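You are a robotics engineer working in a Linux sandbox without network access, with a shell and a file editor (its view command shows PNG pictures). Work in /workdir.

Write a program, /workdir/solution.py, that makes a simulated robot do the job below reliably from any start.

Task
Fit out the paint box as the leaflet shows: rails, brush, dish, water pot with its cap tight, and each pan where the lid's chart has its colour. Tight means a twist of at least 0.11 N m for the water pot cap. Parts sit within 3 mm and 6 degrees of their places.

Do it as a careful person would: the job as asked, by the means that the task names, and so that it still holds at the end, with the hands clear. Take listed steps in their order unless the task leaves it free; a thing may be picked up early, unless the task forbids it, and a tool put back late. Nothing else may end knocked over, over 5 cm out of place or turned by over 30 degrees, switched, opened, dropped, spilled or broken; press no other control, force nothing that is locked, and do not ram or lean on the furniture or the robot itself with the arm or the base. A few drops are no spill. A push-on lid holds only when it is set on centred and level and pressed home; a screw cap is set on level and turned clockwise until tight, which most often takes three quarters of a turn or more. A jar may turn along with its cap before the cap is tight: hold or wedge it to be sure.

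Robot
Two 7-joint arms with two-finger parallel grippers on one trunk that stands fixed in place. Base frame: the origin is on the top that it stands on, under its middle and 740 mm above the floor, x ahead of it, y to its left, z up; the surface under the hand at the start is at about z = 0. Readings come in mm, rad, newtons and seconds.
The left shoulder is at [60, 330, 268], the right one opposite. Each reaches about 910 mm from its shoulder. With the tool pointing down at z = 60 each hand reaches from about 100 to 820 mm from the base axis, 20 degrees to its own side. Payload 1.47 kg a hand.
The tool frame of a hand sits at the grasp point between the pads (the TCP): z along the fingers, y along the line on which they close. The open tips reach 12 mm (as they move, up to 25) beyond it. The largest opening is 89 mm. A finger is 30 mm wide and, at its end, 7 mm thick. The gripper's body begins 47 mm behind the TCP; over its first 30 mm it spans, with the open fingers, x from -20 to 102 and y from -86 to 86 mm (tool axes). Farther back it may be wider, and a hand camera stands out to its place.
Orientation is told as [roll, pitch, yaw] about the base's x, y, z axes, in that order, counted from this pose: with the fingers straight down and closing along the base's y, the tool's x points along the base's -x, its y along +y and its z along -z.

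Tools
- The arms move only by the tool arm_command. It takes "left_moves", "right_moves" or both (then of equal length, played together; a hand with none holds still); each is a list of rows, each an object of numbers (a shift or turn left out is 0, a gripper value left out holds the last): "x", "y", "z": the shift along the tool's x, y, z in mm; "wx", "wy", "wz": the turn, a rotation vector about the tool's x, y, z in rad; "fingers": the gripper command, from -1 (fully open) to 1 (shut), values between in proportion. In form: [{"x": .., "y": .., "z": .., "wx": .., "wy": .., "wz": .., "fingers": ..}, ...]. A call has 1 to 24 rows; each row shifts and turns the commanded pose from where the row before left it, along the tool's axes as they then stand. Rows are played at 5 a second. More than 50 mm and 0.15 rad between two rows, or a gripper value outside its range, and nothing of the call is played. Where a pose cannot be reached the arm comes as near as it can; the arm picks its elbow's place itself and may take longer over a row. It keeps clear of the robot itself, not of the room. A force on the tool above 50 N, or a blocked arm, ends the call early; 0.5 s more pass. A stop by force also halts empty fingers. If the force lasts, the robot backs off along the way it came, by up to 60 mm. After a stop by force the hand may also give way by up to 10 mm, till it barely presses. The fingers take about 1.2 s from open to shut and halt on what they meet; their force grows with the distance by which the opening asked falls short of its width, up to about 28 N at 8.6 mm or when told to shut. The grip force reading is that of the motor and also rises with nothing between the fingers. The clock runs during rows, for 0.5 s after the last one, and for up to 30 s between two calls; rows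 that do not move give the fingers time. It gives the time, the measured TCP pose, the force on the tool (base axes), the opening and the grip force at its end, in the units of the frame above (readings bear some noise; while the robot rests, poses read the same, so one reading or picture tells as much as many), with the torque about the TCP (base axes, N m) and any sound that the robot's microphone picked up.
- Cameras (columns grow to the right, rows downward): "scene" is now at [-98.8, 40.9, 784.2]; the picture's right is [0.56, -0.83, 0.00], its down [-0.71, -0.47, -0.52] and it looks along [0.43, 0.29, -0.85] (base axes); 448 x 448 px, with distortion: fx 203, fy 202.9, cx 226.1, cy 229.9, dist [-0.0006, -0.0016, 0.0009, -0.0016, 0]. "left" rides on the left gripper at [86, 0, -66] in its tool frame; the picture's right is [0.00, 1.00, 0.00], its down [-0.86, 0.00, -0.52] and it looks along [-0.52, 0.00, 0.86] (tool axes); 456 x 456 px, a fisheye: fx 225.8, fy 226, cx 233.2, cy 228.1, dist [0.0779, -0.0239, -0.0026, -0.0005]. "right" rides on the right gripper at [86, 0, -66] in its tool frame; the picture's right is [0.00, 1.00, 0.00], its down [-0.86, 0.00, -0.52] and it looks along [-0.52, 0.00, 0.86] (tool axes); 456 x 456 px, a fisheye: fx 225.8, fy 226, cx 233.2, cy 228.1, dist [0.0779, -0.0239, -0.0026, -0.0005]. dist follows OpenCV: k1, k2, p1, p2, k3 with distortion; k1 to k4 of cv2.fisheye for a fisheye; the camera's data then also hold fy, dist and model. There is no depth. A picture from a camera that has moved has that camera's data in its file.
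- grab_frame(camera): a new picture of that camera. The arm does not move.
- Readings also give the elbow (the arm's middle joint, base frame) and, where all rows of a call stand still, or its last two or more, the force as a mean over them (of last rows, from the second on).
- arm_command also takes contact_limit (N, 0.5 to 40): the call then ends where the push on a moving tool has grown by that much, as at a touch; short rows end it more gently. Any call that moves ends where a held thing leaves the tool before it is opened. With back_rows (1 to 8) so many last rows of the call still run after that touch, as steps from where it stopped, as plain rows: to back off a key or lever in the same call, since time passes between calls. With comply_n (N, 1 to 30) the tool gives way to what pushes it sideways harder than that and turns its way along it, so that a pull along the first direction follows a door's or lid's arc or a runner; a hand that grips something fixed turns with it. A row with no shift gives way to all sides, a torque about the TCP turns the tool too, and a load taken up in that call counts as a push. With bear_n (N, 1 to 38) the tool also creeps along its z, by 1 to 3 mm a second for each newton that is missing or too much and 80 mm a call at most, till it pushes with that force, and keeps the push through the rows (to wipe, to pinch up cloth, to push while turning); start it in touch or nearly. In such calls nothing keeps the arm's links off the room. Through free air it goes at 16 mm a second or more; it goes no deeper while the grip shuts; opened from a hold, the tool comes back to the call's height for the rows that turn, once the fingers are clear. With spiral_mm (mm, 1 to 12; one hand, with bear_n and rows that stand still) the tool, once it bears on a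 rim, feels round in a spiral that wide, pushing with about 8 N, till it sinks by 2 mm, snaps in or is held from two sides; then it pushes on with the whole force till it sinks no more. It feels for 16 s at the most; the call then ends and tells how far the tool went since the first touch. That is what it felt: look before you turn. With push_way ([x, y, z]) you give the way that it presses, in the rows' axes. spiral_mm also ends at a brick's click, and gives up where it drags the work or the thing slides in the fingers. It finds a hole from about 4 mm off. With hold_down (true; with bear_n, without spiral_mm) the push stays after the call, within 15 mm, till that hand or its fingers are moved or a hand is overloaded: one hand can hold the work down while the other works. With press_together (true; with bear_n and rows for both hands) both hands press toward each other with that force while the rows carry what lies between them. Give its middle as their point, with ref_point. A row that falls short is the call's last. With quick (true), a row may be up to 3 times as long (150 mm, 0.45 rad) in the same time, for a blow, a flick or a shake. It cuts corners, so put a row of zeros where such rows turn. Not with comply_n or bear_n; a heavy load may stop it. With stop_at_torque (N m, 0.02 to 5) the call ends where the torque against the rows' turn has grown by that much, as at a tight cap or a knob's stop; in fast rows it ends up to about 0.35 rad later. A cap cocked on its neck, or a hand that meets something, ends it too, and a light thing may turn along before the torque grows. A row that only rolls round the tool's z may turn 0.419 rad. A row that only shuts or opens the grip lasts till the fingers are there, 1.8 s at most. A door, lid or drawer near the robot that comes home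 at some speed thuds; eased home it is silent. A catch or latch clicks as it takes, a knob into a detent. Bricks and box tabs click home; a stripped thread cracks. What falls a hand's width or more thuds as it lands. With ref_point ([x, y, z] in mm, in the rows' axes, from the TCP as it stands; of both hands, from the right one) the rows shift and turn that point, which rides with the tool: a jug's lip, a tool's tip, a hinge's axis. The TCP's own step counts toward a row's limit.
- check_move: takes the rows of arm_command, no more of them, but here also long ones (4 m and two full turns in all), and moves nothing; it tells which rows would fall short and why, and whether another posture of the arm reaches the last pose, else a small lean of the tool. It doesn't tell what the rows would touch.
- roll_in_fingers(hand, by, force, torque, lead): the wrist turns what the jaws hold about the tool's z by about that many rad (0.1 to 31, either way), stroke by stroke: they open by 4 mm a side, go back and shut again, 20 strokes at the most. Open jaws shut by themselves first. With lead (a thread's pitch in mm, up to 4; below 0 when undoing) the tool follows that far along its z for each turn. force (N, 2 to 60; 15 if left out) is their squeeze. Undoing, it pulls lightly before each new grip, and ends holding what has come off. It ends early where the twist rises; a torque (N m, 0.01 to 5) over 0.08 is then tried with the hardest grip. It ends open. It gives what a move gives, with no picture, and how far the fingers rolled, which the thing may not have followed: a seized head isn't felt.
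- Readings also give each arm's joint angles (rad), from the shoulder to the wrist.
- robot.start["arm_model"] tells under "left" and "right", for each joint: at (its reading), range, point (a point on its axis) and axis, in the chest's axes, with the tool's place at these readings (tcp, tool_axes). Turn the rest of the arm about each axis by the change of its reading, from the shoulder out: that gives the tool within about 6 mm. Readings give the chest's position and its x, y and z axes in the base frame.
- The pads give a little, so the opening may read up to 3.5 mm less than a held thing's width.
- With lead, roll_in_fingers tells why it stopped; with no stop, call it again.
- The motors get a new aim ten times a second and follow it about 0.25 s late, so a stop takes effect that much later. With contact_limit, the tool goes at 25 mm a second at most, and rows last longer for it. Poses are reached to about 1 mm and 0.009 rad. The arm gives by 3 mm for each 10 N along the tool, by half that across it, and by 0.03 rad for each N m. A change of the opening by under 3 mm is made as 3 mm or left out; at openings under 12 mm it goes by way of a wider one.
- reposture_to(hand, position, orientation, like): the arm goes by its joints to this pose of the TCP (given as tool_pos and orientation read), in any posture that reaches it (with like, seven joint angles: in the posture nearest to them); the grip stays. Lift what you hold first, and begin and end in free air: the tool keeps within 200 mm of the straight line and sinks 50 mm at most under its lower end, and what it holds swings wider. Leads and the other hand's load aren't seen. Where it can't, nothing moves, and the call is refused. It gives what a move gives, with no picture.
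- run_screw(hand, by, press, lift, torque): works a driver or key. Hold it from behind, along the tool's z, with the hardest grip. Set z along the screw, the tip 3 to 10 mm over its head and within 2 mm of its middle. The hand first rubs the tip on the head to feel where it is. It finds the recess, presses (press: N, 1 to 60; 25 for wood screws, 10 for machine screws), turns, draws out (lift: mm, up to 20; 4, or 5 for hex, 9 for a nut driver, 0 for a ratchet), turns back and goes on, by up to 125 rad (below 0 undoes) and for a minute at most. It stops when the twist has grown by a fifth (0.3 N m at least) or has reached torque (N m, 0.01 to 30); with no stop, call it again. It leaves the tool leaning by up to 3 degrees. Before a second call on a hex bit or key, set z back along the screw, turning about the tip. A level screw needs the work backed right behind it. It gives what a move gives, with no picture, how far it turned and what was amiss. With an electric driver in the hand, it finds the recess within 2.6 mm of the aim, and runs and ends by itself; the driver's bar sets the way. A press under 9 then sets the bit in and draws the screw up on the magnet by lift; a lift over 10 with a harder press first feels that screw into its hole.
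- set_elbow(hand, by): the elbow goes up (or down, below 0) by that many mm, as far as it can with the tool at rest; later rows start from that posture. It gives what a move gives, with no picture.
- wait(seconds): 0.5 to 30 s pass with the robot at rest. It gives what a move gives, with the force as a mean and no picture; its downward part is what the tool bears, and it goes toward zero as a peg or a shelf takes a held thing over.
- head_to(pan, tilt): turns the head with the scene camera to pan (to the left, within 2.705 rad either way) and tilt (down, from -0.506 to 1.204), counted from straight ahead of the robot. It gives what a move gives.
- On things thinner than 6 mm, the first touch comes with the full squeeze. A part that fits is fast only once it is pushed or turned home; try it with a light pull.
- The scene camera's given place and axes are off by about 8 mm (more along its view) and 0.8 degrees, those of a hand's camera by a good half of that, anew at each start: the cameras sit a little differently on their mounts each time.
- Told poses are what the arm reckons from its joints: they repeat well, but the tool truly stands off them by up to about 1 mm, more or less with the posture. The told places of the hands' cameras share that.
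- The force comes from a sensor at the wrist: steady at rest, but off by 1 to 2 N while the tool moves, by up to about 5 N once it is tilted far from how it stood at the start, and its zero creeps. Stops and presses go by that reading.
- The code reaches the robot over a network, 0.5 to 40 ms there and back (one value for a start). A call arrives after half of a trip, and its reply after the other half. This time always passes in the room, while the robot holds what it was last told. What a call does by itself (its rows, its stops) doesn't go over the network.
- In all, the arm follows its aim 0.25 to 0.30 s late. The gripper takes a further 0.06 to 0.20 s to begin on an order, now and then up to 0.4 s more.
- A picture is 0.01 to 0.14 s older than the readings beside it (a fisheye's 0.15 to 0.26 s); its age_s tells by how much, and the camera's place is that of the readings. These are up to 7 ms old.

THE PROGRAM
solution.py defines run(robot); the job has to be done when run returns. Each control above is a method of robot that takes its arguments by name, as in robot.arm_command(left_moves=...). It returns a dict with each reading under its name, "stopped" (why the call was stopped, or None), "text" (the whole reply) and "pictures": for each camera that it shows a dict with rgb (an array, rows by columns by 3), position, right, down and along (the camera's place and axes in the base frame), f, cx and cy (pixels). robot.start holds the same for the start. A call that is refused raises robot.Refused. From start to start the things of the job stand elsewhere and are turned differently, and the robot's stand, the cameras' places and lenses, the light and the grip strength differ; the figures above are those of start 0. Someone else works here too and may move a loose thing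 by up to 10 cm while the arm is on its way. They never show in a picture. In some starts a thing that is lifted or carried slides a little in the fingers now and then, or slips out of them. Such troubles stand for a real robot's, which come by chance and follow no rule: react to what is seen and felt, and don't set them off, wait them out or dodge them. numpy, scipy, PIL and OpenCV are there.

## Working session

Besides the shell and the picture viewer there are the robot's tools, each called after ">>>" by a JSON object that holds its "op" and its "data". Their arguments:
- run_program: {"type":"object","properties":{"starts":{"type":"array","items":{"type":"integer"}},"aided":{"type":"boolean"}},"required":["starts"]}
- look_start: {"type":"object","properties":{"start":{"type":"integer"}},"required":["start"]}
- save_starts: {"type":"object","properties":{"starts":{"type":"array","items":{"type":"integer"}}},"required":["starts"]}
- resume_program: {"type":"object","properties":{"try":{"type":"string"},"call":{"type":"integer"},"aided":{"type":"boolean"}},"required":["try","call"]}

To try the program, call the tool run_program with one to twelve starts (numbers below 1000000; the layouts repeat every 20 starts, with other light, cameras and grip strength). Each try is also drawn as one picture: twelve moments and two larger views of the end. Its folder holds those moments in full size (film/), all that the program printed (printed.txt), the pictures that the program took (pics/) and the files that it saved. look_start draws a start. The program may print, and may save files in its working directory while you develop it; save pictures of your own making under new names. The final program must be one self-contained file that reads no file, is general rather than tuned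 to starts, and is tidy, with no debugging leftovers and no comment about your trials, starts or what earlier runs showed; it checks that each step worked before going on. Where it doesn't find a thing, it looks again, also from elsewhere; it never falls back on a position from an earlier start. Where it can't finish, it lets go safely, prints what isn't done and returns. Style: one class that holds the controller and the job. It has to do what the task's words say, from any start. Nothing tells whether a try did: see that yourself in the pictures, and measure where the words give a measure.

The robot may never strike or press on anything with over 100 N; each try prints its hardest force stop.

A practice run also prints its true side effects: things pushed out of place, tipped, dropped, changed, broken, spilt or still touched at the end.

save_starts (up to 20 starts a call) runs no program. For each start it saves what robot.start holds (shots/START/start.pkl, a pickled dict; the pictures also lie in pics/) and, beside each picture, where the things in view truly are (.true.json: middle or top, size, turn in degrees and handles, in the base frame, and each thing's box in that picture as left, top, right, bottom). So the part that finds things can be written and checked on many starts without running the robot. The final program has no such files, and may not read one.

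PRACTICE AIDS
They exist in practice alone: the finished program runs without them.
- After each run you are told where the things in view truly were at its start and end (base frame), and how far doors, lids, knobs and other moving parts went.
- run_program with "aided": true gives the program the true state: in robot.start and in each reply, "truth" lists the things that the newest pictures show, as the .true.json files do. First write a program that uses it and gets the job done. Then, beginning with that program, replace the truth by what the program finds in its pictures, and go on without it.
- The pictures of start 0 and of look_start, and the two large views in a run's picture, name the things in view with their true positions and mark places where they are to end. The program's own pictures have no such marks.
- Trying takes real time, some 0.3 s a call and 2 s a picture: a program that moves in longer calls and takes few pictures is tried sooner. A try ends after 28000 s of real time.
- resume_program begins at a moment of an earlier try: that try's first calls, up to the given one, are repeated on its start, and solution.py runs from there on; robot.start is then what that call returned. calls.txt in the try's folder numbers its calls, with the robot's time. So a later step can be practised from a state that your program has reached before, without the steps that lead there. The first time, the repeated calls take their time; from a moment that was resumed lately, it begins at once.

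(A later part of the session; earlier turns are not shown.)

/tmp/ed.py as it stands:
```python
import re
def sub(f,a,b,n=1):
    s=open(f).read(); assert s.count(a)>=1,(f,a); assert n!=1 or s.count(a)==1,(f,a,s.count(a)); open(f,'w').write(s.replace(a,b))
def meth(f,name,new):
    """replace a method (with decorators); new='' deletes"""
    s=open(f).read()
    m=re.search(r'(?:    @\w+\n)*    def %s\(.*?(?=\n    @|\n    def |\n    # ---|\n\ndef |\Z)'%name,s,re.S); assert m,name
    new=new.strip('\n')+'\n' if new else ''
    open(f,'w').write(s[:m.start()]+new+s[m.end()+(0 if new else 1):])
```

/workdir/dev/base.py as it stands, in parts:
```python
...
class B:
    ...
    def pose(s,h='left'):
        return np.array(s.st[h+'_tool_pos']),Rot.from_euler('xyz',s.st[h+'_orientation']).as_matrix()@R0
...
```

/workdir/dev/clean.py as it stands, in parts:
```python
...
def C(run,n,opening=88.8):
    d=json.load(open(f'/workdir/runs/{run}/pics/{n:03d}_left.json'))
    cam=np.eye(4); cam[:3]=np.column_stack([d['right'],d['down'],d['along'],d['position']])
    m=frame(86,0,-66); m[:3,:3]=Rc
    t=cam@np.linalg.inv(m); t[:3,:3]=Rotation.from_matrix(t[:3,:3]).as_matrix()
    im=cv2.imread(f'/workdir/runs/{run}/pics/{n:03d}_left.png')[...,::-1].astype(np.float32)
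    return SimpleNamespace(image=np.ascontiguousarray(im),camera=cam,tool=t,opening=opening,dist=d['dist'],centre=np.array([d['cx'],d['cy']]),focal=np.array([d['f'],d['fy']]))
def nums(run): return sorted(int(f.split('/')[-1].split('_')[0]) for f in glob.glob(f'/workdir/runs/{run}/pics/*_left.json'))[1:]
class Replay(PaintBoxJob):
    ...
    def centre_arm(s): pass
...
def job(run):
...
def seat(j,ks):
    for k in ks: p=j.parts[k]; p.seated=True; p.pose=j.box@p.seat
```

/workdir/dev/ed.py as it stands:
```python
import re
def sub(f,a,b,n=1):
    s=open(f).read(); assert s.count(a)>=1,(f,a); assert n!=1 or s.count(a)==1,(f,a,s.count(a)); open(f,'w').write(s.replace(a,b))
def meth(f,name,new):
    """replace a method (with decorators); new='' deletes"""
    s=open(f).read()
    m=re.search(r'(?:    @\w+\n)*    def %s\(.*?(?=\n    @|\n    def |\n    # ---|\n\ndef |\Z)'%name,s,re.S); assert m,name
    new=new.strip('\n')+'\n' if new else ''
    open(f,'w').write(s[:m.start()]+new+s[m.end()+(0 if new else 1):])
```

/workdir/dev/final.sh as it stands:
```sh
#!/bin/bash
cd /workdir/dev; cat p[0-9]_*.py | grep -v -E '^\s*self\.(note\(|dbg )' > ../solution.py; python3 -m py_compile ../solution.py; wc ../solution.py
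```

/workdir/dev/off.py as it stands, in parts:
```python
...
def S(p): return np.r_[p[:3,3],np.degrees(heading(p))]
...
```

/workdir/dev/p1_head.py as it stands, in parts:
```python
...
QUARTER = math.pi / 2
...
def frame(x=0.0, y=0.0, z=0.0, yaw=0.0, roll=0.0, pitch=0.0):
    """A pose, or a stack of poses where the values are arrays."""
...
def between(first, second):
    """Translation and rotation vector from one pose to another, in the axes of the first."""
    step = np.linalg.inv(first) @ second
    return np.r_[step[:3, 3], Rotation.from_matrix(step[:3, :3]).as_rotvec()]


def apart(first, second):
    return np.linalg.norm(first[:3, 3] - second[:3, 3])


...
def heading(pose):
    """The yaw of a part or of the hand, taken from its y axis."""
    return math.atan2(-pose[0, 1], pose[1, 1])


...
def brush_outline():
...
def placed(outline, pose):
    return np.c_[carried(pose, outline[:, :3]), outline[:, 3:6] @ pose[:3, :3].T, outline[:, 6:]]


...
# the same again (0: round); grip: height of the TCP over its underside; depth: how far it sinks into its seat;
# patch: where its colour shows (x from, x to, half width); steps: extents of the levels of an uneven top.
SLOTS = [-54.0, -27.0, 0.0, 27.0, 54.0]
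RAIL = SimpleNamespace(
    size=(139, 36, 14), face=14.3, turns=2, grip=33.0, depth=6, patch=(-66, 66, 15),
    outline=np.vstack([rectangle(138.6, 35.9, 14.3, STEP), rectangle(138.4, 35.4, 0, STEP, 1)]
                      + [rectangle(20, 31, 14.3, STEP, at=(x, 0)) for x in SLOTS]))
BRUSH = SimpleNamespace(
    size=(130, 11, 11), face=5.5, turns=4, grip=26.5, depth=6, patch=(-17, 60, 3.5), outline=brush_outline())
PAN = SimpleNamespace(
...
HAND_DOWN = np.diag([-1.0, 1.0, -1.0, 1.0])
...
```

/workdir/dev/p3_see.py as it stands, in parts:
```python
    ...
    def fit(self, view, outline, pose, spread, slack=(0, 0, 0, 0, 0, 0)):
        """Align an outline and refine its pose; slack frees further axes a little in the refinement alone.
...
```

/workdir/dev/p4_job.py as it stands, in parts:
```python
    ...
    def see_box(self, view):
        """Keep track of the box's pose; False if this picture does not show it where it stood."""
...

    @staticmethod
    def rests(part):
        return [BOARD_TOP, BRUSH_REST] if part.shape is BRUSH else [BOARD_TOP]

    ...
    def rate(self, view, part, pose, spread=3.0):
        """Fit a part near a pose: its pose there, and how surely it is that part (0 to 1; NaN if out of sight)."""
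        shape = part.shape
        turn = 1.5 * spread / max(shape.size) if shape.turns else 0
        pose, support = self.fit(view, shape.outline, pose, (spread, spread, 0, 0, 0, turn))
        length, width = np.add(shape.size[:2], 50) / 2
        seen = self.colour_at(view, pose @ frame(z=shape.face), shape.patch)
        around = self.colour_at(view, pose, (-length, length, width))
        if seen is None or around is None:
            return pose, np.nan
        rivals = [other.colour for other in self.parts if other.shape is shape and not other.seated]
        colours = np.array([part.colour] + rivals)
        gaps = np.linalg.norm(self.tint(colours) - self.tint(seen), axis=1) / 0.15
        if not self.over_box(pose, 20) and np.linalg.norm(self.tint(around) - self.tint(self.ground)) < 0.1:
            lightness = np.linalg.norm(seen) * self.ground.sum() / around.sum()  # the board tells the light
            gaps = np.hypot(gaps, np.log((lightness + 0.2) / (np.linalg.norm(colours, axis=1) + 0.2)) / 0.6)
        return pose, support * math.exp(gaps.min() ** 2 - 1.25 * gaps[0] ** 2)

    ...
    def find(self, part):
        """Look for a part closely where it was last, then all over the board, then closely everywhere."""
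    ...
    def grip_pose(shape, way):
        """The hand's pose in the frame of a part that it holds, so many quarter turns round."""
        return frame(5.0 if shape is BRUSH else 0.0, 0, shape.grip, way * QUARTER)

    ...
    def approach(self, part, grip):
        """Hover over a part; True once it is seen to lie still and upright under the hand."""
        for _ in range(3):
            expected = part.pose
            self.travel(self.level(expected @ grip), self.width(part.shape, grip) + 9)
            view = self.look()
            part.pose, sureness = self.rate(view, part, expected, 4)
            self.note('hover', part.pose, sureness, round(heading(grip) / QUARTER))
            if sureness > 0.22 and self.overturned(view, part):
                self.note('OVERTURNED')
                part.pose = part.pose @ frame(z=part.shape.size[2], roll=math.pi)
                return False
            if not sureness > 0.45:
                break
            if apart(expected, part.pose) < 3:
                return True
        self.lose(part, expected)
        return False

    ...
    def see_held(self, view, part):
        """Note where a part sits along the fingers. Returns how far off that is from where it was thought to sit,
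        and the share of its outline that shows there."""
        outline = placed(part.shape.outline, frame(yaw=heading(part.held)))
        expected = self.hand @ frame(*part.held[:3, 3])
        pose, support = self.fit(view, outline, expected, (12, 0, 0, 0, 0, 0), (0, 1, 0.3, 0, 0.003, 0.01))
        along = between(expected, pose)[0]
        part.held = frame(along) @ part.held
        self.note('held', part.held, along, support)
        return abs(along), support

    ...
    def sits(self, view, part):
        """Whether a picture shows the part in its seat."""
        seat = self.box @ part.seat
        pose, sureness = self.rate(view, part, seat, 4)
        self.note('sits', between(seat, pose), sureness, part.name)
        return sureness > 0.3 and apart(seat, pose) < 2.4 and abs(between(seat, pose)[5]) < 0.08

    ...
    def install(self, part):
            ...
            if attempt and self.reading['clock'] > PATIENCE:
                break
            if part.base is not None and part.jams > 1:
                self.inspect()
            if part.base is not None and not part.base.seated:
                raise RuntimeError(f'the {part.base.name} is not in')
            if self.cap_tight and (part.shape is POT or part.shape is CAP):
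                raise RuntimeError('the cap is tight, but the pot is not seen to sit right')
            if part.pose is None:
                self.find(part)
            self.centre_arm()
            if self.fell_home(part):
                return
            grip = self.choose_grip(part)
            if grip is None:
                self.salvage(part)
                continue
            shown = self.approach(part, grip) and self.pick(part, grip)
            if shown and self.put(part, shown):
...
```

```bash
cd /workdir/dev; cat clean.py; sed -n '44,92p' ../runs/040_start78/calls.txt | awk '{printf "%s:%s%s ",$1,$2,substr($4,1,1)}'
```

```text
from off import *
import json
Rc=np.column_stack([[0,1,0],[-.8575,0,-.5145],[-.5145,0,.8575]])
def C(run,n,opening=88.8):
    d=json.load(open(f'/workdir/runs/{run}/pics/{n:03d}_left.json'))
    cam=np.eye(4); cam[:3]=np.column_stack([d['right'],d['down'],d['along'],d['position']])
    m=frame(86,0,-66); m[:3,:3]=Rc
    t=cam@np.linalg.inv(m); t[:3,:3]=Rotation.from_matrix(t[:3,:3]).as_matrix()
    im=cv2.imread(f'/workdir/runs/{run}/pics/{n:03d}_left.png')[...,::-1].astype(np.float32)
    return SimpleNamespace(image=np.ascontiguousarray(im),camera=cam,tool=t,opening=opening,dist=d['dist'],centre=np.array([d['cx'],d['cy']]),focal=np.array([d['f'],d['fy']]))
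def nums(run): return sorted(int(f.split('/')[-1].split('_')[0]) for f in glob.glob(f'/workdir/runs/{run}/pics/*_left.json'))[1:]
class Replay(PaintBoxJob):
    def __init__(s,run):
        super().__init__(SimpleNamespace(start={},Refused=Refused)); s.runname=run; s.todo=nums(run); s.cur=frame(z=13+FINGER_REACH)
    hand=property(lambda s:s.cur)
    def note(s,*a): pass
    def move(s,*a,**k): return False
    def travel(s,*a,**k): return True
    def centre_arm(s): pass
    def look(s): return C(s.runname,s.todo.pop(0))
def job(run):
    f=f'/tmp/job_{run}.pkl'; j=Replay(run)
    names={id(globals()[n]):n for n in ('RAIL','BRUSH','PAN','DISH','POT','CAP')}
    if not os.path.exists(f):
        j.study_box()
        for p in j.parts: p.shape=names[id(p.shape)]
        pickle.dump({k:v for k,v in vars(j).items() if k not in('robot','troubles')},open(f,'wb'))
    vars(j).update(pickle.load(open(f,'rb')))
    for p in j.parts: p.shape=globals()[p.shape]
    return j
def seat(j,ks):
    for k in ks: p=j.parts[k]; p.seated=True; p.pose=j.box@p.seat
44:98.1g 45:99.5a 46:100.5a 47:101.4a 48:103.0a 49:103.7c 50:106.1a 51:107.1a 52:110.2a 53:111.7a 54:113.4a 55:115.8a 56:115.8c 57:115.9c 58:118.6a 59:118.7g 60:119.7a 61:121.2a 62:122.4a 63:122.4g 64:124.2a 65:126.6a 66:126.6g 67:128.0a 68:129.0a 69:129.9a 70:131.5a 71:132.3c 72:134.6a 73:135.6a 74:138.7a 75:139.6a 76:141.4a 77:143.7a 78:143.8c 79:143.8c 80:146.6a 81:146.6g 82:149.0a 83:150.8a 84:150.8g 85:152.2a 86:157.6a 87:158.5a 88:158.5g 89:160.1a 90:160.2g 91:161.9a 92:161.9g 
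```

```bash
cd /workdir/dev; sed -n '34,56p' ../runs/040_start78/calls.txt | awk '{printf "%s:%s%s ",$1,$2,substr($4,1,1)}'; echo; cat > /tmp/a.py <<'EOF'
from clean import *
run='040_start78'
j=job(run); print('box',S(j.box),j.camera_fix)
p=j.parts[0]
ims=[]
for n,op,c in [(47,45,(328,630,20)),(52,36,None),(56,36,None),(74,45,(328,630,20)),(79,36,None),(83,36,None),(100,45,(328,630,20)),(132,36,None)]:
    v=C(run,n,op); ims.append(gam(v.image,.8)[70:390,70:390])
    h=v.tool@HAND_DOWN; j.cur=h
    if c is None:
        p.held=frame(0,0,-33); print(n,'held',j.see_held(v,p),S(p.held))
        if h[2,3]>60: print(j.see_box(v),S(j.box))
    else: 
        q,s=j.rate(v,p,frame(328,630,9,QUARTER),4); print(n,S(q),s)
im=np.vstack([np.hstack(ims[:4]),np.hstack(ims[4:])]); cv2.imwrite('/tmp/s.png',im[...,::-1])
EOF
python3 - < /tmp/a.py
```

```text
34:86.8c 35:86.8c 36:89.6a 37:89.6g 38:90.6a 39:92.2a 40:93.8a 41:93.9g 42:95.7a 43:98.0a 44:98.1g 45:99.5a 46:100.5a 47:101.4a 48:103.0a 49:103.7c 50:106.1a 51:107.1a 52:110.2a 53:111.7a 54:113.4a 55:115.8a 56:115.8c 
box [228.21 390.46  13.    89.89] [ 1.85  4.2  -0.65  0.   -0.    0.01 -0.01 -2.   -0.74 -0.  ]
47 [327.94 629.75   9.    89.96] 0.9197829990124623
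52 held (np.float64(2.048531666749682), 0.44866920152091255) [ -2.05   0.   -33.    -0.  ]
56 held (np.float64(9.425703324156302), 0.4043321299638989) [ -9.43   0.   -33.    -0.  ]
True [227.97 390.01  13.    89.93]
74 [327.74 628.99   9.    89.83] 0.4539079813948964
79 held (np.float64(7.630725445761755), 0.4332129963898917) [ -7.63   0.   -33.    -0.  ]
83 held (np.float64(0.5206794118848848), 0.549407114624506) [ -0.52   0.   -33.    -0.  ]
True [228.   389.93  13.    89.94]
100 [328.4  629.1    9.    89.79] 0.4391275512339881
132 held (np.float64(0.013954215679518711), 0.8047808764940239) [  0.01   0.   -33.    -0.  ]
True [228.04 389.95  13.    89.94]
```

View /tmp/s.png

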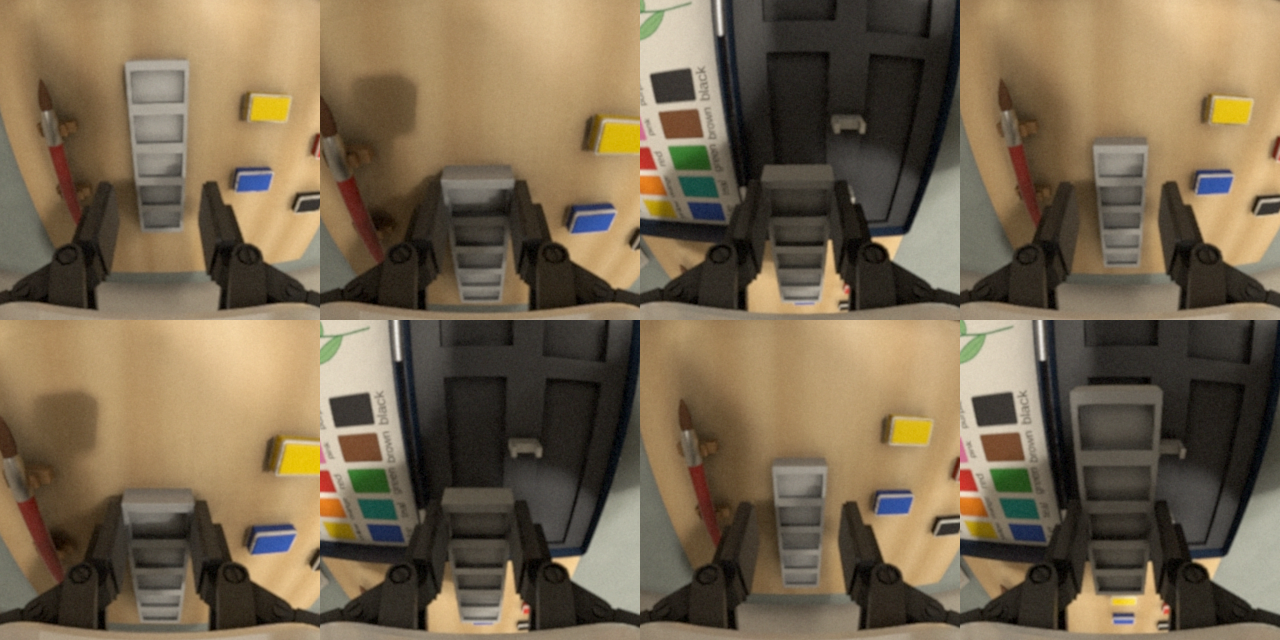

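```bash
cd /workdir/dev; cat > /tmp/a.py <<'EOF'
from clean import *
import sys
def H(run,n): return C(run,n).tool@HAND_DOWN
for s in STARTS:
    run='040_start%d'%s; j=job(run); N=nums(run); out=[]
    print('==',s,'brush survey',S(j.parts[2].pose))
    for n in N[10:28]:
        h=H(run,n); x,y,z=h[:3,3]
        brush=(abs(x-401)<6 and y>600) or (s==83 and 120<n<130)
        rail=not brush and (abs(x-325)<16 and (z<90) or abs(y-424)<4 and z<90 and n<90 and abs(x-228)>20)
        if brush and z>70:
            v=C(run,n,20); p=j.parts[2]; e=p.pose if x>390 else frame(331,629,9,QUARTER)
            r=[j.rate(v,p,frame(z=13+r-e[2,3])@e,4) for r in j.rests(p)]
            print(n,'brush',[(S(a).round(1).tolist(),round(b,2)) for a,b in r])
        elif rail:
            p=j.parts[0]
            if z>70 and x>300:
                v=C(run,n,45); print(n,'hover',np.array([j.rate(v,p,frame(x,y,9,QUARTER)@frame(a),4)[1] for a in SLOTS]),end='; ')
            elif z<50 or H(run,N[N.index(n)-1])[2,3]<50:
                v=C(run,n,36); print(n,'held',np.array([j.fit(v,RAIL.outline,h@frame(a,0,-33),(12,0,0,0,0,0),(0,1,.3,0,.003,.01))[1] for a in SLOTS]),end='; ')
    print()
EOF
(sed 's/STARTS/[78,73,74,75,76,77]/' /tmp/a.py | python3 - > /tmp/o1 2>&1 &  sed 's/STARTS/[83,79,80,81,82,84]/' /tmp/a.py | python3 - > /tmp/o2 2>&1; wait); cat /tmp/o1 /tmp/o2
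```

```text
== 78 brush survey [400.38 630.5   17.2   90.95]
47 hover [0.52 0.62 0.92 0.55 0.33]; 52 held [0.16 0.24 0.45 0.54 0.8 ]; 56 held [0.28 0.26 0.4  0.62 0.77]; 74 hover [0.12 0.26 0.46 0.58 0.79]; 79 held [0.16 0.23 0.43 0.51 0.82]; 83 held [0.22 0.4  0.55 0.59 0.8 ]; 100 hover [0.17 0.26 0.44 0.54 0.8 ]; 124 hover [0.52 0.61 0.91 0.67 0.52]; 128 held [0.55 0.66 0.86 0.72 0.67]; 150 hover [0.46 0.6  0.75 0.62 0.42]; 155 held [0.55 0.67 0.89 0.76 0.72]; 
== 73 brush survey [399.87 631.29  17.2   90.95]
47 hover [0.49 0.61 0.98 0.56 0.37]; 52 held [0.55 0.7  0.91 0.77 0.71]; 56 held [0.57 0.71 0.91 0.83 0.79]; 71 hover [0.5  0.68 0.9  0.66 0.46]; 75 held [0.53 0.68 0.9  0.77 0.73]; 79 held [0.57 0.69 0.88 0.78 0.73]; 94 brush [([399.9, 632.9, 9.0, 90.0], 0.71), ([400.4, 630.5, 17.2, 89.6], 0.88)]

== 74 brush survey [401.02 630.66  17.2   90.95]
47 hover [0.53 0.67 0.93 0.59 0.4 ]; 52 held [0.54 0.64 0.88 0.61 0.56]; 56 held [0.56 0.66 0.86 0.76 0.7 ]; 71 hover [0.48 0.65 0.82 0.62 0.52]; 75 held [0.5  0.64 0.89 0.75 0.75]; 79 held [0.62 0.72 0.89 0.77 0.72]; 94 brush [([400.8, 632.7, 9.0, 89.9], 0.68), ([401.1, 629.9, 17.2, 89.5], 0.85)]

== 75 brush survey [401.12 631.74  17.2   90.95]
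47 hover [0.55 0.66 0.98 0.54 0.38]; 52 held [0.5  0.67 0.93 0.72 0.67]; 56 held [0.57 0.72 0.91 0.83 0.83]; 73 hover [0.46 0.65 0.86 0.61 0.43]; 78 held [0.5  0.63 0.9  0.8  0.82]; 81 held [0.62 0.7  0.92 0.83 0.74]; 96 brush [([400.0, 632.7, 9.0, 90.0], 0.65), ([400.5, 629.9, 17.2, 89.9], 0.75)]

== 76 brush survey [400.37 631.71  17.2   90.95]
47 hover [0.53 0.68 0.97 0.6  0.39]; 52 held [0.55 0.67 0.92 0.78 0.62]; 56 held [0.59 0.69 0.87 0.77 0.7 ]; 71 hover [0.5  0.65 0.84 0.61 0.49]; 76 held [0.54 0.66 0.94 0.79 0.74]; 79 held [0.62 0.7  0.87 0.77 0.62]; 95 brush [([399.1, 632.7, 9.0, 89.7], 0.67), ([399.5, 630.1, 17.2, 89.9], 0.78)]

== 77 brush survey [400.32 632.9   17.2   90.95]
47 hover [0.51 0.64 0.96 0.5  0.35]; 52 held [0.59 0.7  0.93 0.76 0.59]; 56 held [0.59 0.71 0.91 0.81 0.76]; 71 hover [0.5  0.68 0.87 0.63 0.46]; 76 held [0.52 0.64 0.9  0.74 0.73]; 80 held [0.57 0.69 0.9  0.75 0.69]; 95 brush [([400.6, 633.0, 9.0, 89.9], 0.7), ([401.1, 630.3, 17.2, 89.8], 0.79)]
97 brush [([400.8, 633.7, 9.0, 89.7], 0.7), ([401.3, 630.9, 17.2, 89.7], 0.72)]

== 83 brush survey [405.23 632.12   9.    90.95]
46 hover [0.51 0.61 0.9  0.52 0.34]; 51 held [0.53 0.66 0.88 0.76 0.6 ]; 55 held [0.49 0.64 0.8  0.73 0.64]; 70 hover [0.47 0.62 0.83 0.62 0.39]; 75 held [0.48 0.64 0.86 0.75 0.75]; 79 held [0.57 0.64 0.83 0.76 0.6 ]; 94 brush [([400.4, 632.3, 9.0, 89.8], 0.67), ([400.8, 630.2, 17.2, 89.7], 0.79)]
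96 brush [([400.6, 632.8, 9.0, 89.6], 0.6), ([401.1, 630.5, 17.2, 89.6], 0.74)]
123 brush [([331.6, 627.7, 9.0, 89.7], 0.74), ([331.8, 625.7, 17.2, 89.6], 0.64)]
125 brush [([331.9, 626.9, 9.0, 89.7], 0.75), ([332.3, 625.0, 17.2, 89.6], 0.57)]

== 79 brush survey [400.58 631.13  17.2   90.95]
47 hover [0.54 0.68 0.96 0.59 0.4 ]; 52 held [0.53 0.7  0.93 0.83 0.78]; 56 held [0.54 0.69 0.87 0.8  0.75]; 71 hover [0.46 0.65 0.81 0.6  0.46]; 76 held [0.48 0.65 0.91 0.81 0.77]; 79 held [0.49 0.66 0.88 0.78 0.73]; 95 brush [([400.5, 633.4, 9.0, 89.9], 0.69), ([401.0, 630.5, 17.2, 89.7], 0.86)]

== 80 brush survey [399.84 631.15  17.2   90.95]
46 hover [0.56 0.66 0.96 0.53 0.35]; 51 held [0.54 0.67 0.92 0.79 0.64]; 55 held [0.49 0.63 0.87 0.79 0.74]; 70 hover [0.46 0.69 0.88 0.61 0.48]; 75 held [0.49 0.66 0.93 0.77 0.73]; 79 held [0.54 0.63 0.89 0.78 0.63]; 94 brush [([400.0, 632.7, 9.0, 89.9], 0.73), ([400.4, 629.9, 17.2, 89.7], 0.84)]

== 81 brush survey [399.41 631.64  17.2   90.95]
47 hover [0.56 0.68 0.94 0.54 0.35]; 52 held [0.55 0.66 0.91 0.78 0.59]; 56 held [0.57 0.68 0.85 0.72 0.64]; 71 hover [0.11 0.09 0.08 0.07 0.11]; 91 hover [0.58 0.6  0.76 0.61 0.36]; 95 held [0.5  0.63 0.88 0.74 0.6 ]; 113 brush [([400.0, 633.9, 9.0, 90.0], 0.67), ([400.5, 630.9, 17.2, 89.8], 0.81)]

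== 82 brush survey [400.04 630.66  17.2   90.95]
47 hover [0.51 0.63 0.93 0.54 0.34]; 52 held [0.53 0.66 0.92 0.77 0.66]; 56 held [0.52 0.64 0.86 0.76 0.74]; 71 hover [0.48 0.61 0.83 0.61 0.5 ]; 75 held [0.53 0.66 0.92 0.76 0.69]; 79 held [0.53 0.65 0.86 0.77 0.65]; 94 brush [([400.3, 632.6, 9.0, 89.9], 0.73), ([400.7, 630.1, 17.2, 89.4], 0.81)]

== 84 brush survey [400.21 630.48  17.2   90.95]
47 hover [0.5  0.6  0.98 0.54 0.34]; 52 held [0.64 0.72 0.92 0.76 0.62]; 56 held [0.64 0.71 0.92 0.77 0.69]; 71 hover [0.5  0.67 0.9  0.63 0.47]; 76 held [0.61 0.66 0.9  0.79 0.75]; 79 held [0.65 0.74 0.89 0.79 0.72]; 94 brush [([399.8, 631.6, 9.0, 89.9], 0.69), ([400.2, 629.3, 17.2, 89.7], 0.8)]
```

```bash
cd /workdir/dev; cat > /tmp/a.py <<'EOF'
from clean import *
import sys
def H(run,n): return C(run,n).tool@HAND_DOWN
def tst(j,v,shape,pose,spread,slack,xs):
    F=[j.fit(v,shape.outline,pose@frame(a),spread,slack) for a in xs]
    own=j.fit(v,shape.outline,pose,spread,slack)[1]
    far=[(s,between(pose,p)[0]) for p,s in F if abs(between(pose,p)[0])>5]
    return '%.2f/%.2f@%.0f'%(own,*max(far))
for s in STARTS:
    run='040_start%d'%s; j=job(run); N=nums(run); out=[]; B=range(-64,65,8); t=time.time()
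    print(s,end=' ')
    sp=(4,4,0,0,0,.046); no=(0,)*6
    for i,n in enumerate(N):
        if i<10: continue
        h=H(run,n); x,y,z=h[:3,3]; held=z<50 or H(run,N[i-1])[2,3]<50
        if abs(x-401)<6 and y>600 or abs(x-229)<4 and abs(y-428)<6 and z<90:
            if held:
                if s!=83: print('held',tst(j,C(run,n,11),BRUSH,h@frame(-5,0,-26.5),(12,0,0,0,0,0),(0,1,.3,0,.003,.01),B),end=' ')
            elif x>300: print('hov',tst(j,C(run,n,20),BRUSH,frame(400.5,630,17.2,QUARTER),sp,no,B),end=' ')
            else: v=C(run,n,15); j.see_box(v); print('sit',tst(j,v,BRUSH,j.box@j.parts[2].seat,sp,no,B),end=' ')
        elif i>=len(N)-2:
            v=C(run,n); seat(j,range(16)); j.see_box(v); print('fin',tst(j,v,BRUSH,j.box@j.parts[2].seat,sp,no,B),end=' ')
        elif i<19 and not held and abs(y-424)<4 and z<90 and s not in (78,81):
            v=C(run,n,40); j.see_box(v); print('Rsit',tst(j,v,RAIL,j.box@j.parts[int(x<228)].seat,sp,no,SLOTS),end=' ')
    print('%.0fs'%(time.time()-t))
EOF
(sed 's/STARTS/[78,73,74,75,76,77]/' /tmp/a.py | python3 - > /tmp/o1 2>&1 &  sed 's/STARTS/[83,79,80,81,82,84]/' /tmp/a.py | python3 - > /tmp/o2 2>&1; wait); cat /tmp/o1 /tmp/o2
```

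```text
78 hov 0.68/0.54@25 held 0.81/0.62@41 held 0.75/0.65@36 sit 0.80/0.59@-64 fin 0.60/0.48@24 fin 0.65/0.54@25 3s
73 Rsit 0.98/0.76@-27 Rsit 0.99/0.76@-27 hov 0.88/0.63@9 held 0.82/0.46@11 held 0.88/0.45@-5 sit 0.82/0.46@10 fin 0.79/0.69@11 fin 0.85/0.62@12 3s
74 Rsit 0.97/0.81@-27 Rsit 0.95/0.79@-27 hov 0.87/0.62@25 held 0.82/0.54@8 held 0.80/0.59@-26 sit 0.84/0.63@25 fin 0.68/0.51@12 fin 0.62/0.55@24 3s
75 Rsit 0.98/0.80@-27 Rsit 0.95/0.78@27 hov 0.79/0.48@25 held 0.86/0.54@7 held 0.89/0.56@-7 sit 0.82/0.53@-25 fin 0.73/0.56@12 fin 0.78/0.59@19 3s
76 Rsit 0.99/0.79@27 Rsit 0.99/0.78@-27 hov 0.77/0.55@25 held 0.86/0.54@6 held 0.81/0.51@-25 sit 0.82/0.50@26 fin 0.72/0.61@11 fin 0.74/0.57@-24 3s
77 Rsit 0.95/0.77@-27 Rsit 0.97/0.77@-26 hov 0.83/0.63@10 hov 0.72/0.60@26 held 0.88/0.56@44 held 0.79/0.56@67 sit 0.82/0.54@-24 fin 0.73/0.58@25 fin 0.79/0.63@15 3s
83 Rsit 0.95/0.77@-27 Rsit 0.91/0.76@27 hov 0.83/0.52@26 hov 0.75/0.54@11 sit 0.80/0.49@-25 fin 0.61/0.46@24 fin 0.73/0.51@18 3s
79 Rsit 1.00/0.77@-27 Rsit 0.96/0.74@28 hov 0.88/0.61@10 held 0.83/0.60@69 held 0.85/0.52@39 sit 0.79/0.51@26 fin 0.69/0.57@9 fin 0.76/0.58@13 3s
80 Rsit 1.00/0.80@-26 Rsit 0.99/0.76@-27 hov 0.89/0.57@10 held 0.85/0.44@9 held 0.85/0.51@8 sit 0.81/0.62@25 fin 0.82/0.61@10 fin 0.80/0.54@25 3s
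81 hov 0.88/0.64@12 held 0.81/0.64@68 held 0.73/0.60@40 sit 0.75/0.60@-14 fin 0.77/0.57@11 fin 0.73/0.57@-25 2s
82 Rsit 0.98/0.77@-27 Rsit 0.99/0.77@-27 hov 0.84/0.54@25 held 0.85/0.45@-24 held 0.75/0.43@67 sit 0.79/0.54@25 fin 0.68/0.49@24 fin 0.74/0.54@16 3s
84 Rsit 0.99/0.77@-27 Rsit 0.97/0.75@-27 hov 0.83/0.54@10 held 0.84/0.45@13 held 0.77/0.51@7 sit 0.84/0.49@13 fin 0.72/0.63@24 fin 0.76/0.67@5 3s
```

```bash
cd /workdir/dev; cat > /tmp/a.py <<'EOF'
from ed import *
f='p4_job.py'
sub('p3_see.py','''    @staticmethod
    def tint(colours):''','''    def fit_part(self, view, shape, pose, spread, slack=(0, 0, 0, 0, 0, 0), turn=0.0):
        """Fit a part's outline, turned within the pose; a long part is also tried farther along itself."""
        outline = placed(shape.outline, frame(yaw=turn))
        fits = [self.fit(view, outline, pose @ frame(x), spread, slack) for x in getattr(shape, 'slides', [0])]
        return max(fits, key=lambda fit: fit[1] - 0.04 * (apart(pose, fit[0]) > 5))

    @staticmethod
    def tint(colours):''')
sub(f,"pose, support = self.fit(view, shape.outline, pose, (spread, spread, 0, 0, 0, turn))","pose, support = self.fit_part(view, shape, pose, (spread, spread, 0, 0, 0, turn))")
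sub(f,'''        outline = placed(part.shape.outline, frame(yaw=heading(part.held)))
        expected = self.hand @ frame(*part.held[:3, 3])
        pose, support = self.fit(view, outline, expected, (12, 0, 0, 0, 0, 0), (0, 1, 0.3, 0, 0.003, 0.01))
''','''        expected = self.hand @ frame(*part.held[:3, 3])
        pose, support = self.fit_part(view, part.shape, expected, (12, 0, 0, 0, 0, 0), (0, 1, 0.3, 0, 0.003, 0.01),
                                      heading(part.held))
''')
sub(f,'''            part.pose, sureness = self.rate(view, part, expected, 4)
''','''            levels = [frame(z=self.box[2, 3] + rest - expected[2, 3]) @ expected for rest in self.rests(part)]
            part.pose, sureness = max((self.rate(view, part, pose, 4) for pose in levels),
                                      key=lambda rated: rated[1] - abs(rated[0] - expected)[2, 3] / 250)
''')
sub(f,'''            if part.pose is None:
                self.find(part)
            self.centre_arm()''','''            if part.pose is None or part.jams > 1:
                self.find(part)
            self.centre_arm()''')
h='p1_head.py'
sub(h,'''steps: extents of the levels of an uneven top.
''','''steps: extents of the levels of an uneven top;
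# slides: shifts along a long part after which most of its outline still fits.
''')
sub(h,"depth=6, patch=(-66, 66, 15),","depth=6, patch=(-66, 66, 15), slides=SLOTS,")
sub(h,"patch=(-17, 60, 3.5), outline=brush_outline())","patch=(-17, 60, 3.5), slides=range(-64, 65, 8),\n    outline=brush_outline())")
EOF
python3 - < /tmp/a.py
cat > /tmp/a.py <<'EOF'
from clean import *
def H(run,n): return C(run,n).tool@HAND_DOWN
for s in STARTS:
    run='040_start%d'%s; old=[S(p.pose) for p in job(run).parts]; os.remove(f'/tmp/job_{run}.pkl'); t=time.time(); j=job(run); N=nums(run)
    print(s,'survey %.0fs'%(time.time()-t),[(p.name,S(p.pose).round(1).tolist()) for p,o in zip(j.parts,old) if abs(S(p.pose)-o).max()>.01],end=' ')
    for i,n in enumerate(N):
        if i<10: continue
        h=H(run,n); x,y,z=h[:3,3]; held=z<50 or H(run,N[i-1])[2,3]<50; j.cur=h
        brush=abs(x-401)<6 and y>600 or abs(x-229)<4 and abs(y-428)<6 and z<90
        rail=not brush and i<(18 if s!=78 else 17) and s!=81
        if brush or rail:
            p=j.parts[2 if brush else int(i>=14 and s!=78)]; w=p.shape.size[1]; g=j.grip_pose(p.shape,0)
            if held:
                p.held=np.linalg.inv(g); v=C(run,n,w); a=j.see_held(v,p); print('g%.1f'%p.held[0,3],end=' ')
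                p.held=frame(-25)@np.linalg.inv(g); a=j.see_held(v,p); print('(%.1f)'%p.held[0,3],end=' ')
            elif x>300:
                j.look=lambda: C(run,n,w+9); e=frame(*p.pose[:3,3],QUARTER) if brush else frame(x,y,9,QUARTER)
                for d in 0,27:
                    p.pose=e@frame(d); r=j.approach(p,g); print('h%.1f,%.0f'%tuple(p.pose[1:3,3]) if r else 'hFAIL',end=' ')
            else:
                v=C(run,n,w+4); j.see_box(v); own=p.seat; a=j.sits(v,p); b=[]
                for d in -27,-10,10,27: p.seat=own@frame(d); b.append(j.sits(v,p))
                p.seat=own; print('s%d/%d'%(a,sum(b)),end=' | ')
        elif i>=len(N)-2:
            v=C(run,n); seat(j,range(16)); j.see_box(v); print('fin%d'%j.sits(v,j.parts[2]),end=' ')
    print()
EOF
(sed 's/STARTS/[78,73,74,75,76,77]/' /tmp/a.py | python3 - > /tmp/o1 2>&1 &  sed 's/STARTS/[83,79,80,81,82,84]/' /tmp/a.py | python3 - > /tmp/o2 2>&1; wait); cat /tmp/o1 /tmp/o2
```

```text
78 survey 31s [] h629.7,9 h629.8,9 g51.6 (24.9) g51.7 (25.0) h682.9,9 h682.9,9 g53.7 (27.0) g53.9 (27.2) h683.0,9 h683.0,9 h629.8,17 h629.8,17 g-4.3 (-4.3) g-4.3 (-4.3) s1/0 | fin1 fin1 
73 survey 29s [] h630.1,9 h630.1,9 g0.1 (0.2) g0.1 (0.2) s1/0 | h150.5,9 h150.5,9 g0.0 (0.0) g0.0 (0.0) s1/0 | h630.5,17 h630.5,17 g-4.5 (-4.5) g-4.6 (-4.6) s1/0 | fin1 fin1 
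74 survey 31s [] h629.7,9 h629.7,9 g0.6 (0.6) g0.6 (0.6) s1/0 | h150.0,9 h150.0,9 g-0.2 (-0.2) g-0.1 (-0.1) s1/0 | h629.9,17 h629.9,17 g-4.8 (-4.8) g-5.0 (-5.0) s1/0 | fin1 fin1 
75 survey 31s [] h629.8,9 h629.8,9 g0.1 (0.1) g0.3 (0.3) s1/0 | h150.0,9 h150.0,9 g-0.3 (-0.3) g-0.2 (-0.2) s1/0 | h629.9,17 h629.9,17 g-5.1 (-5.1) g-5.2 (-5.2) s1/0 | fin1 fin1 
76 survey 30s [] h630.0,9 h630.0,9 g0.3 (0.3) g0.4 (0.4) s1/0 | h150.4,9 h150.4,9 g0.1 (0.1) g0.2 (0.2) s1/0 | h630.1,17 h630.1,17 g-5.1 (-5.1) g-5.1 (-5.2) s1/0 | fin1 fin1 
77 survey 31s [] h631.2,9 h631.2,9 g0.3 (0.3) g0.3 (0.3) s1/0 | h150.0,9 h150.0,9 g0.4 (0.4) g0.4 (0.4) s1/1 | h630.3,17 h630.5,17 h630.6,17 h630.8,17 g-4.9 (-5.0) g-5.0 (-4.9) s1/0 | fin1 fin1 
83 survey 30s [] h630.4,9 h630.4,9 g-0.2 (-0.2) g0.1 (0.1) s1/0 | h150.1,9 h150.1,9 g-0.5 (-0.5) g-0.5 (-0.5) s1/0 | h630.2,17 h630.2,17 h630.5,17 h630.4,17 g70.8 (22.4) g22.7 (22.7) g-5.1 (-5.1) s1/0 | fin1 fin1 
79 survey 29s [] h630.5,9 h630.5,9 g-0.1 (-0.1) g0.1 (0.1) s1/0 | h150.1,9 h150.1,9 g0.0 (0.0) g0.1 (0.1) s1/1 | h630.4,17 h630.4,17 g-4.5 (-4.5) g-4.5 (-4.5) s1/0 | fin1 fin1 
80 survey 30s [] h630.0,9 h630.0,9 g0.7 (0.7) g0.8 (0.8) s1/0 | h149.8,9 h149.8,9 g-0.3 (-0.3) g-0.2 (-0.2) s1/0 | h629.9,17 h629.9,17 g-4.4 (-4.3) g-4.5 (-4.3) s1/0 | fin1 fin1 
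81 survey 30s [] h630.9,17 h630.9,17 g-4.7 (-4.7) g-4.7 (-4.7) s1/0 | fin1 fin1 
82 survey 31s [] h630.0,9 h630.0,9 g0.2 (0.2) g0.3 (0.3) s1/0 | h149.7,9 h149.7,9 g-0.1 (-0.1) g-0.0 (-0.0) s1/0 | h630.0,17 h630.0,17 g-3.9 (-3.9) g-3.9 (-3.9) s1/0 | fin1 fin1 
84 survey 32s [] h629.2,9 h629.2,9 g0.1 (0.1) g0.3 (0.3) s1/0 | h149.9,9 h149.9,9 g0.4 (0.4) g0.4 (0.4) s1/0 | h629.2,17 h629.3,17 g-3.9 (-3.8) g-3.9 (-3.8) s1/0 | fin1 fin1 
```

```bash
cd /workdir/dev; mkdir -p bak7; cp p[0-9]_*.py bak7/; ./final.sh; cp ../solution.py clean_v7.txt; diff clean_v6.txt clean_v7.txt
```

```text
 1335  9335 74826 ../solution.py
146c146,147
< # patch: where its colour shows (x from, x to, half width); steps: extents of the levels of an uneven top.
---
> # patch: where its colour shows (x from, x to, half width); steps: extents of the levels of an uneven top;
> # slides: shifts along a long part after which most of its outline still fits.
149c150
<     size=(139, 36, 14), face=14.3, turns=2, grip=33.0, depth=6, patch=(-66, 66, 15),
---
>     size=(139, 36, 14), face=14.3, turns=2, grip=33.0, depth=6, patch=(-66, 66, 15), slides=SLOTS,
153c154,155
<     size=(130, 11, 11), face=5.5, turns=4, grip=26.5, depth=6, patch=(-17, 60, 3.5), outline=brush_outline())
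---
>     size=(130, 11, 11), face=5.5, turns=4, grip=26.5, depth=6, patch=(-17, 60, 3.5), slides=range(-64, 65, 8),
>     outline=brush_outline())
501a504,509
>     def fit_part(self, view, shape, pose, spread, slack=(0, 0, 0, 0, 0, 0), turn=0.0):
>         """Fit a part's outline, turned within the pose; a long part is also tried farther along itself."""
>         outline = placed(shape.outline, frame(yaw=turn))
>         fits = [self.fit(view, outline, pose @ frame(x), spread, slack) for x in getattr(shape, 'slides', [0])]
>         return max(fits, key=lambda fit: fit[1] - 0.04 * (apart(pose, fit[0]) > 5))
> 
761c769
<         pose, support = self.fit(view, shape.outline, pose, (spread, spread, 0, 0, 0, turn))
---
>         pose, support = self.fit_part(view, shape, pose, (spread, spread, 0, 0, 0, turn))
948c956,958
<             part.pose, sureness = self.rate(view, part, expected, 4)
---
>             levels = [frame(z=self.box[2, 3] + rest - expected[2, 3]) @ expected for rest in self.rests(part)]
>             part.pose, sureness = max((self.rate(view, part, pose, 4) for pose in levels),
>                                       key=lambda rated: rated[1] - abs(rated[0] - expected)[2, 3] / 250)
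966d975
<         outline = placed(part.shape.outline, frame(yaw=heading(part.held)))
968c977,978
<         pose, support = self.fit(view, outline, expected, (12, 0, 0, 0, 0, 0), (0, 1, 0.3, 0, 0.003, 0.01))
---
>         pose, support = self.fit_part(view, part.shape, expected, (12, 0, 0, 0, 0, 0), (0, 1, 0.3, 0, 0.003, 0.01),
>                                       heading(part.held))
1249c1259
<             if part.pose is None:
---
>             if part.pose is None or part.jams > 1:
```

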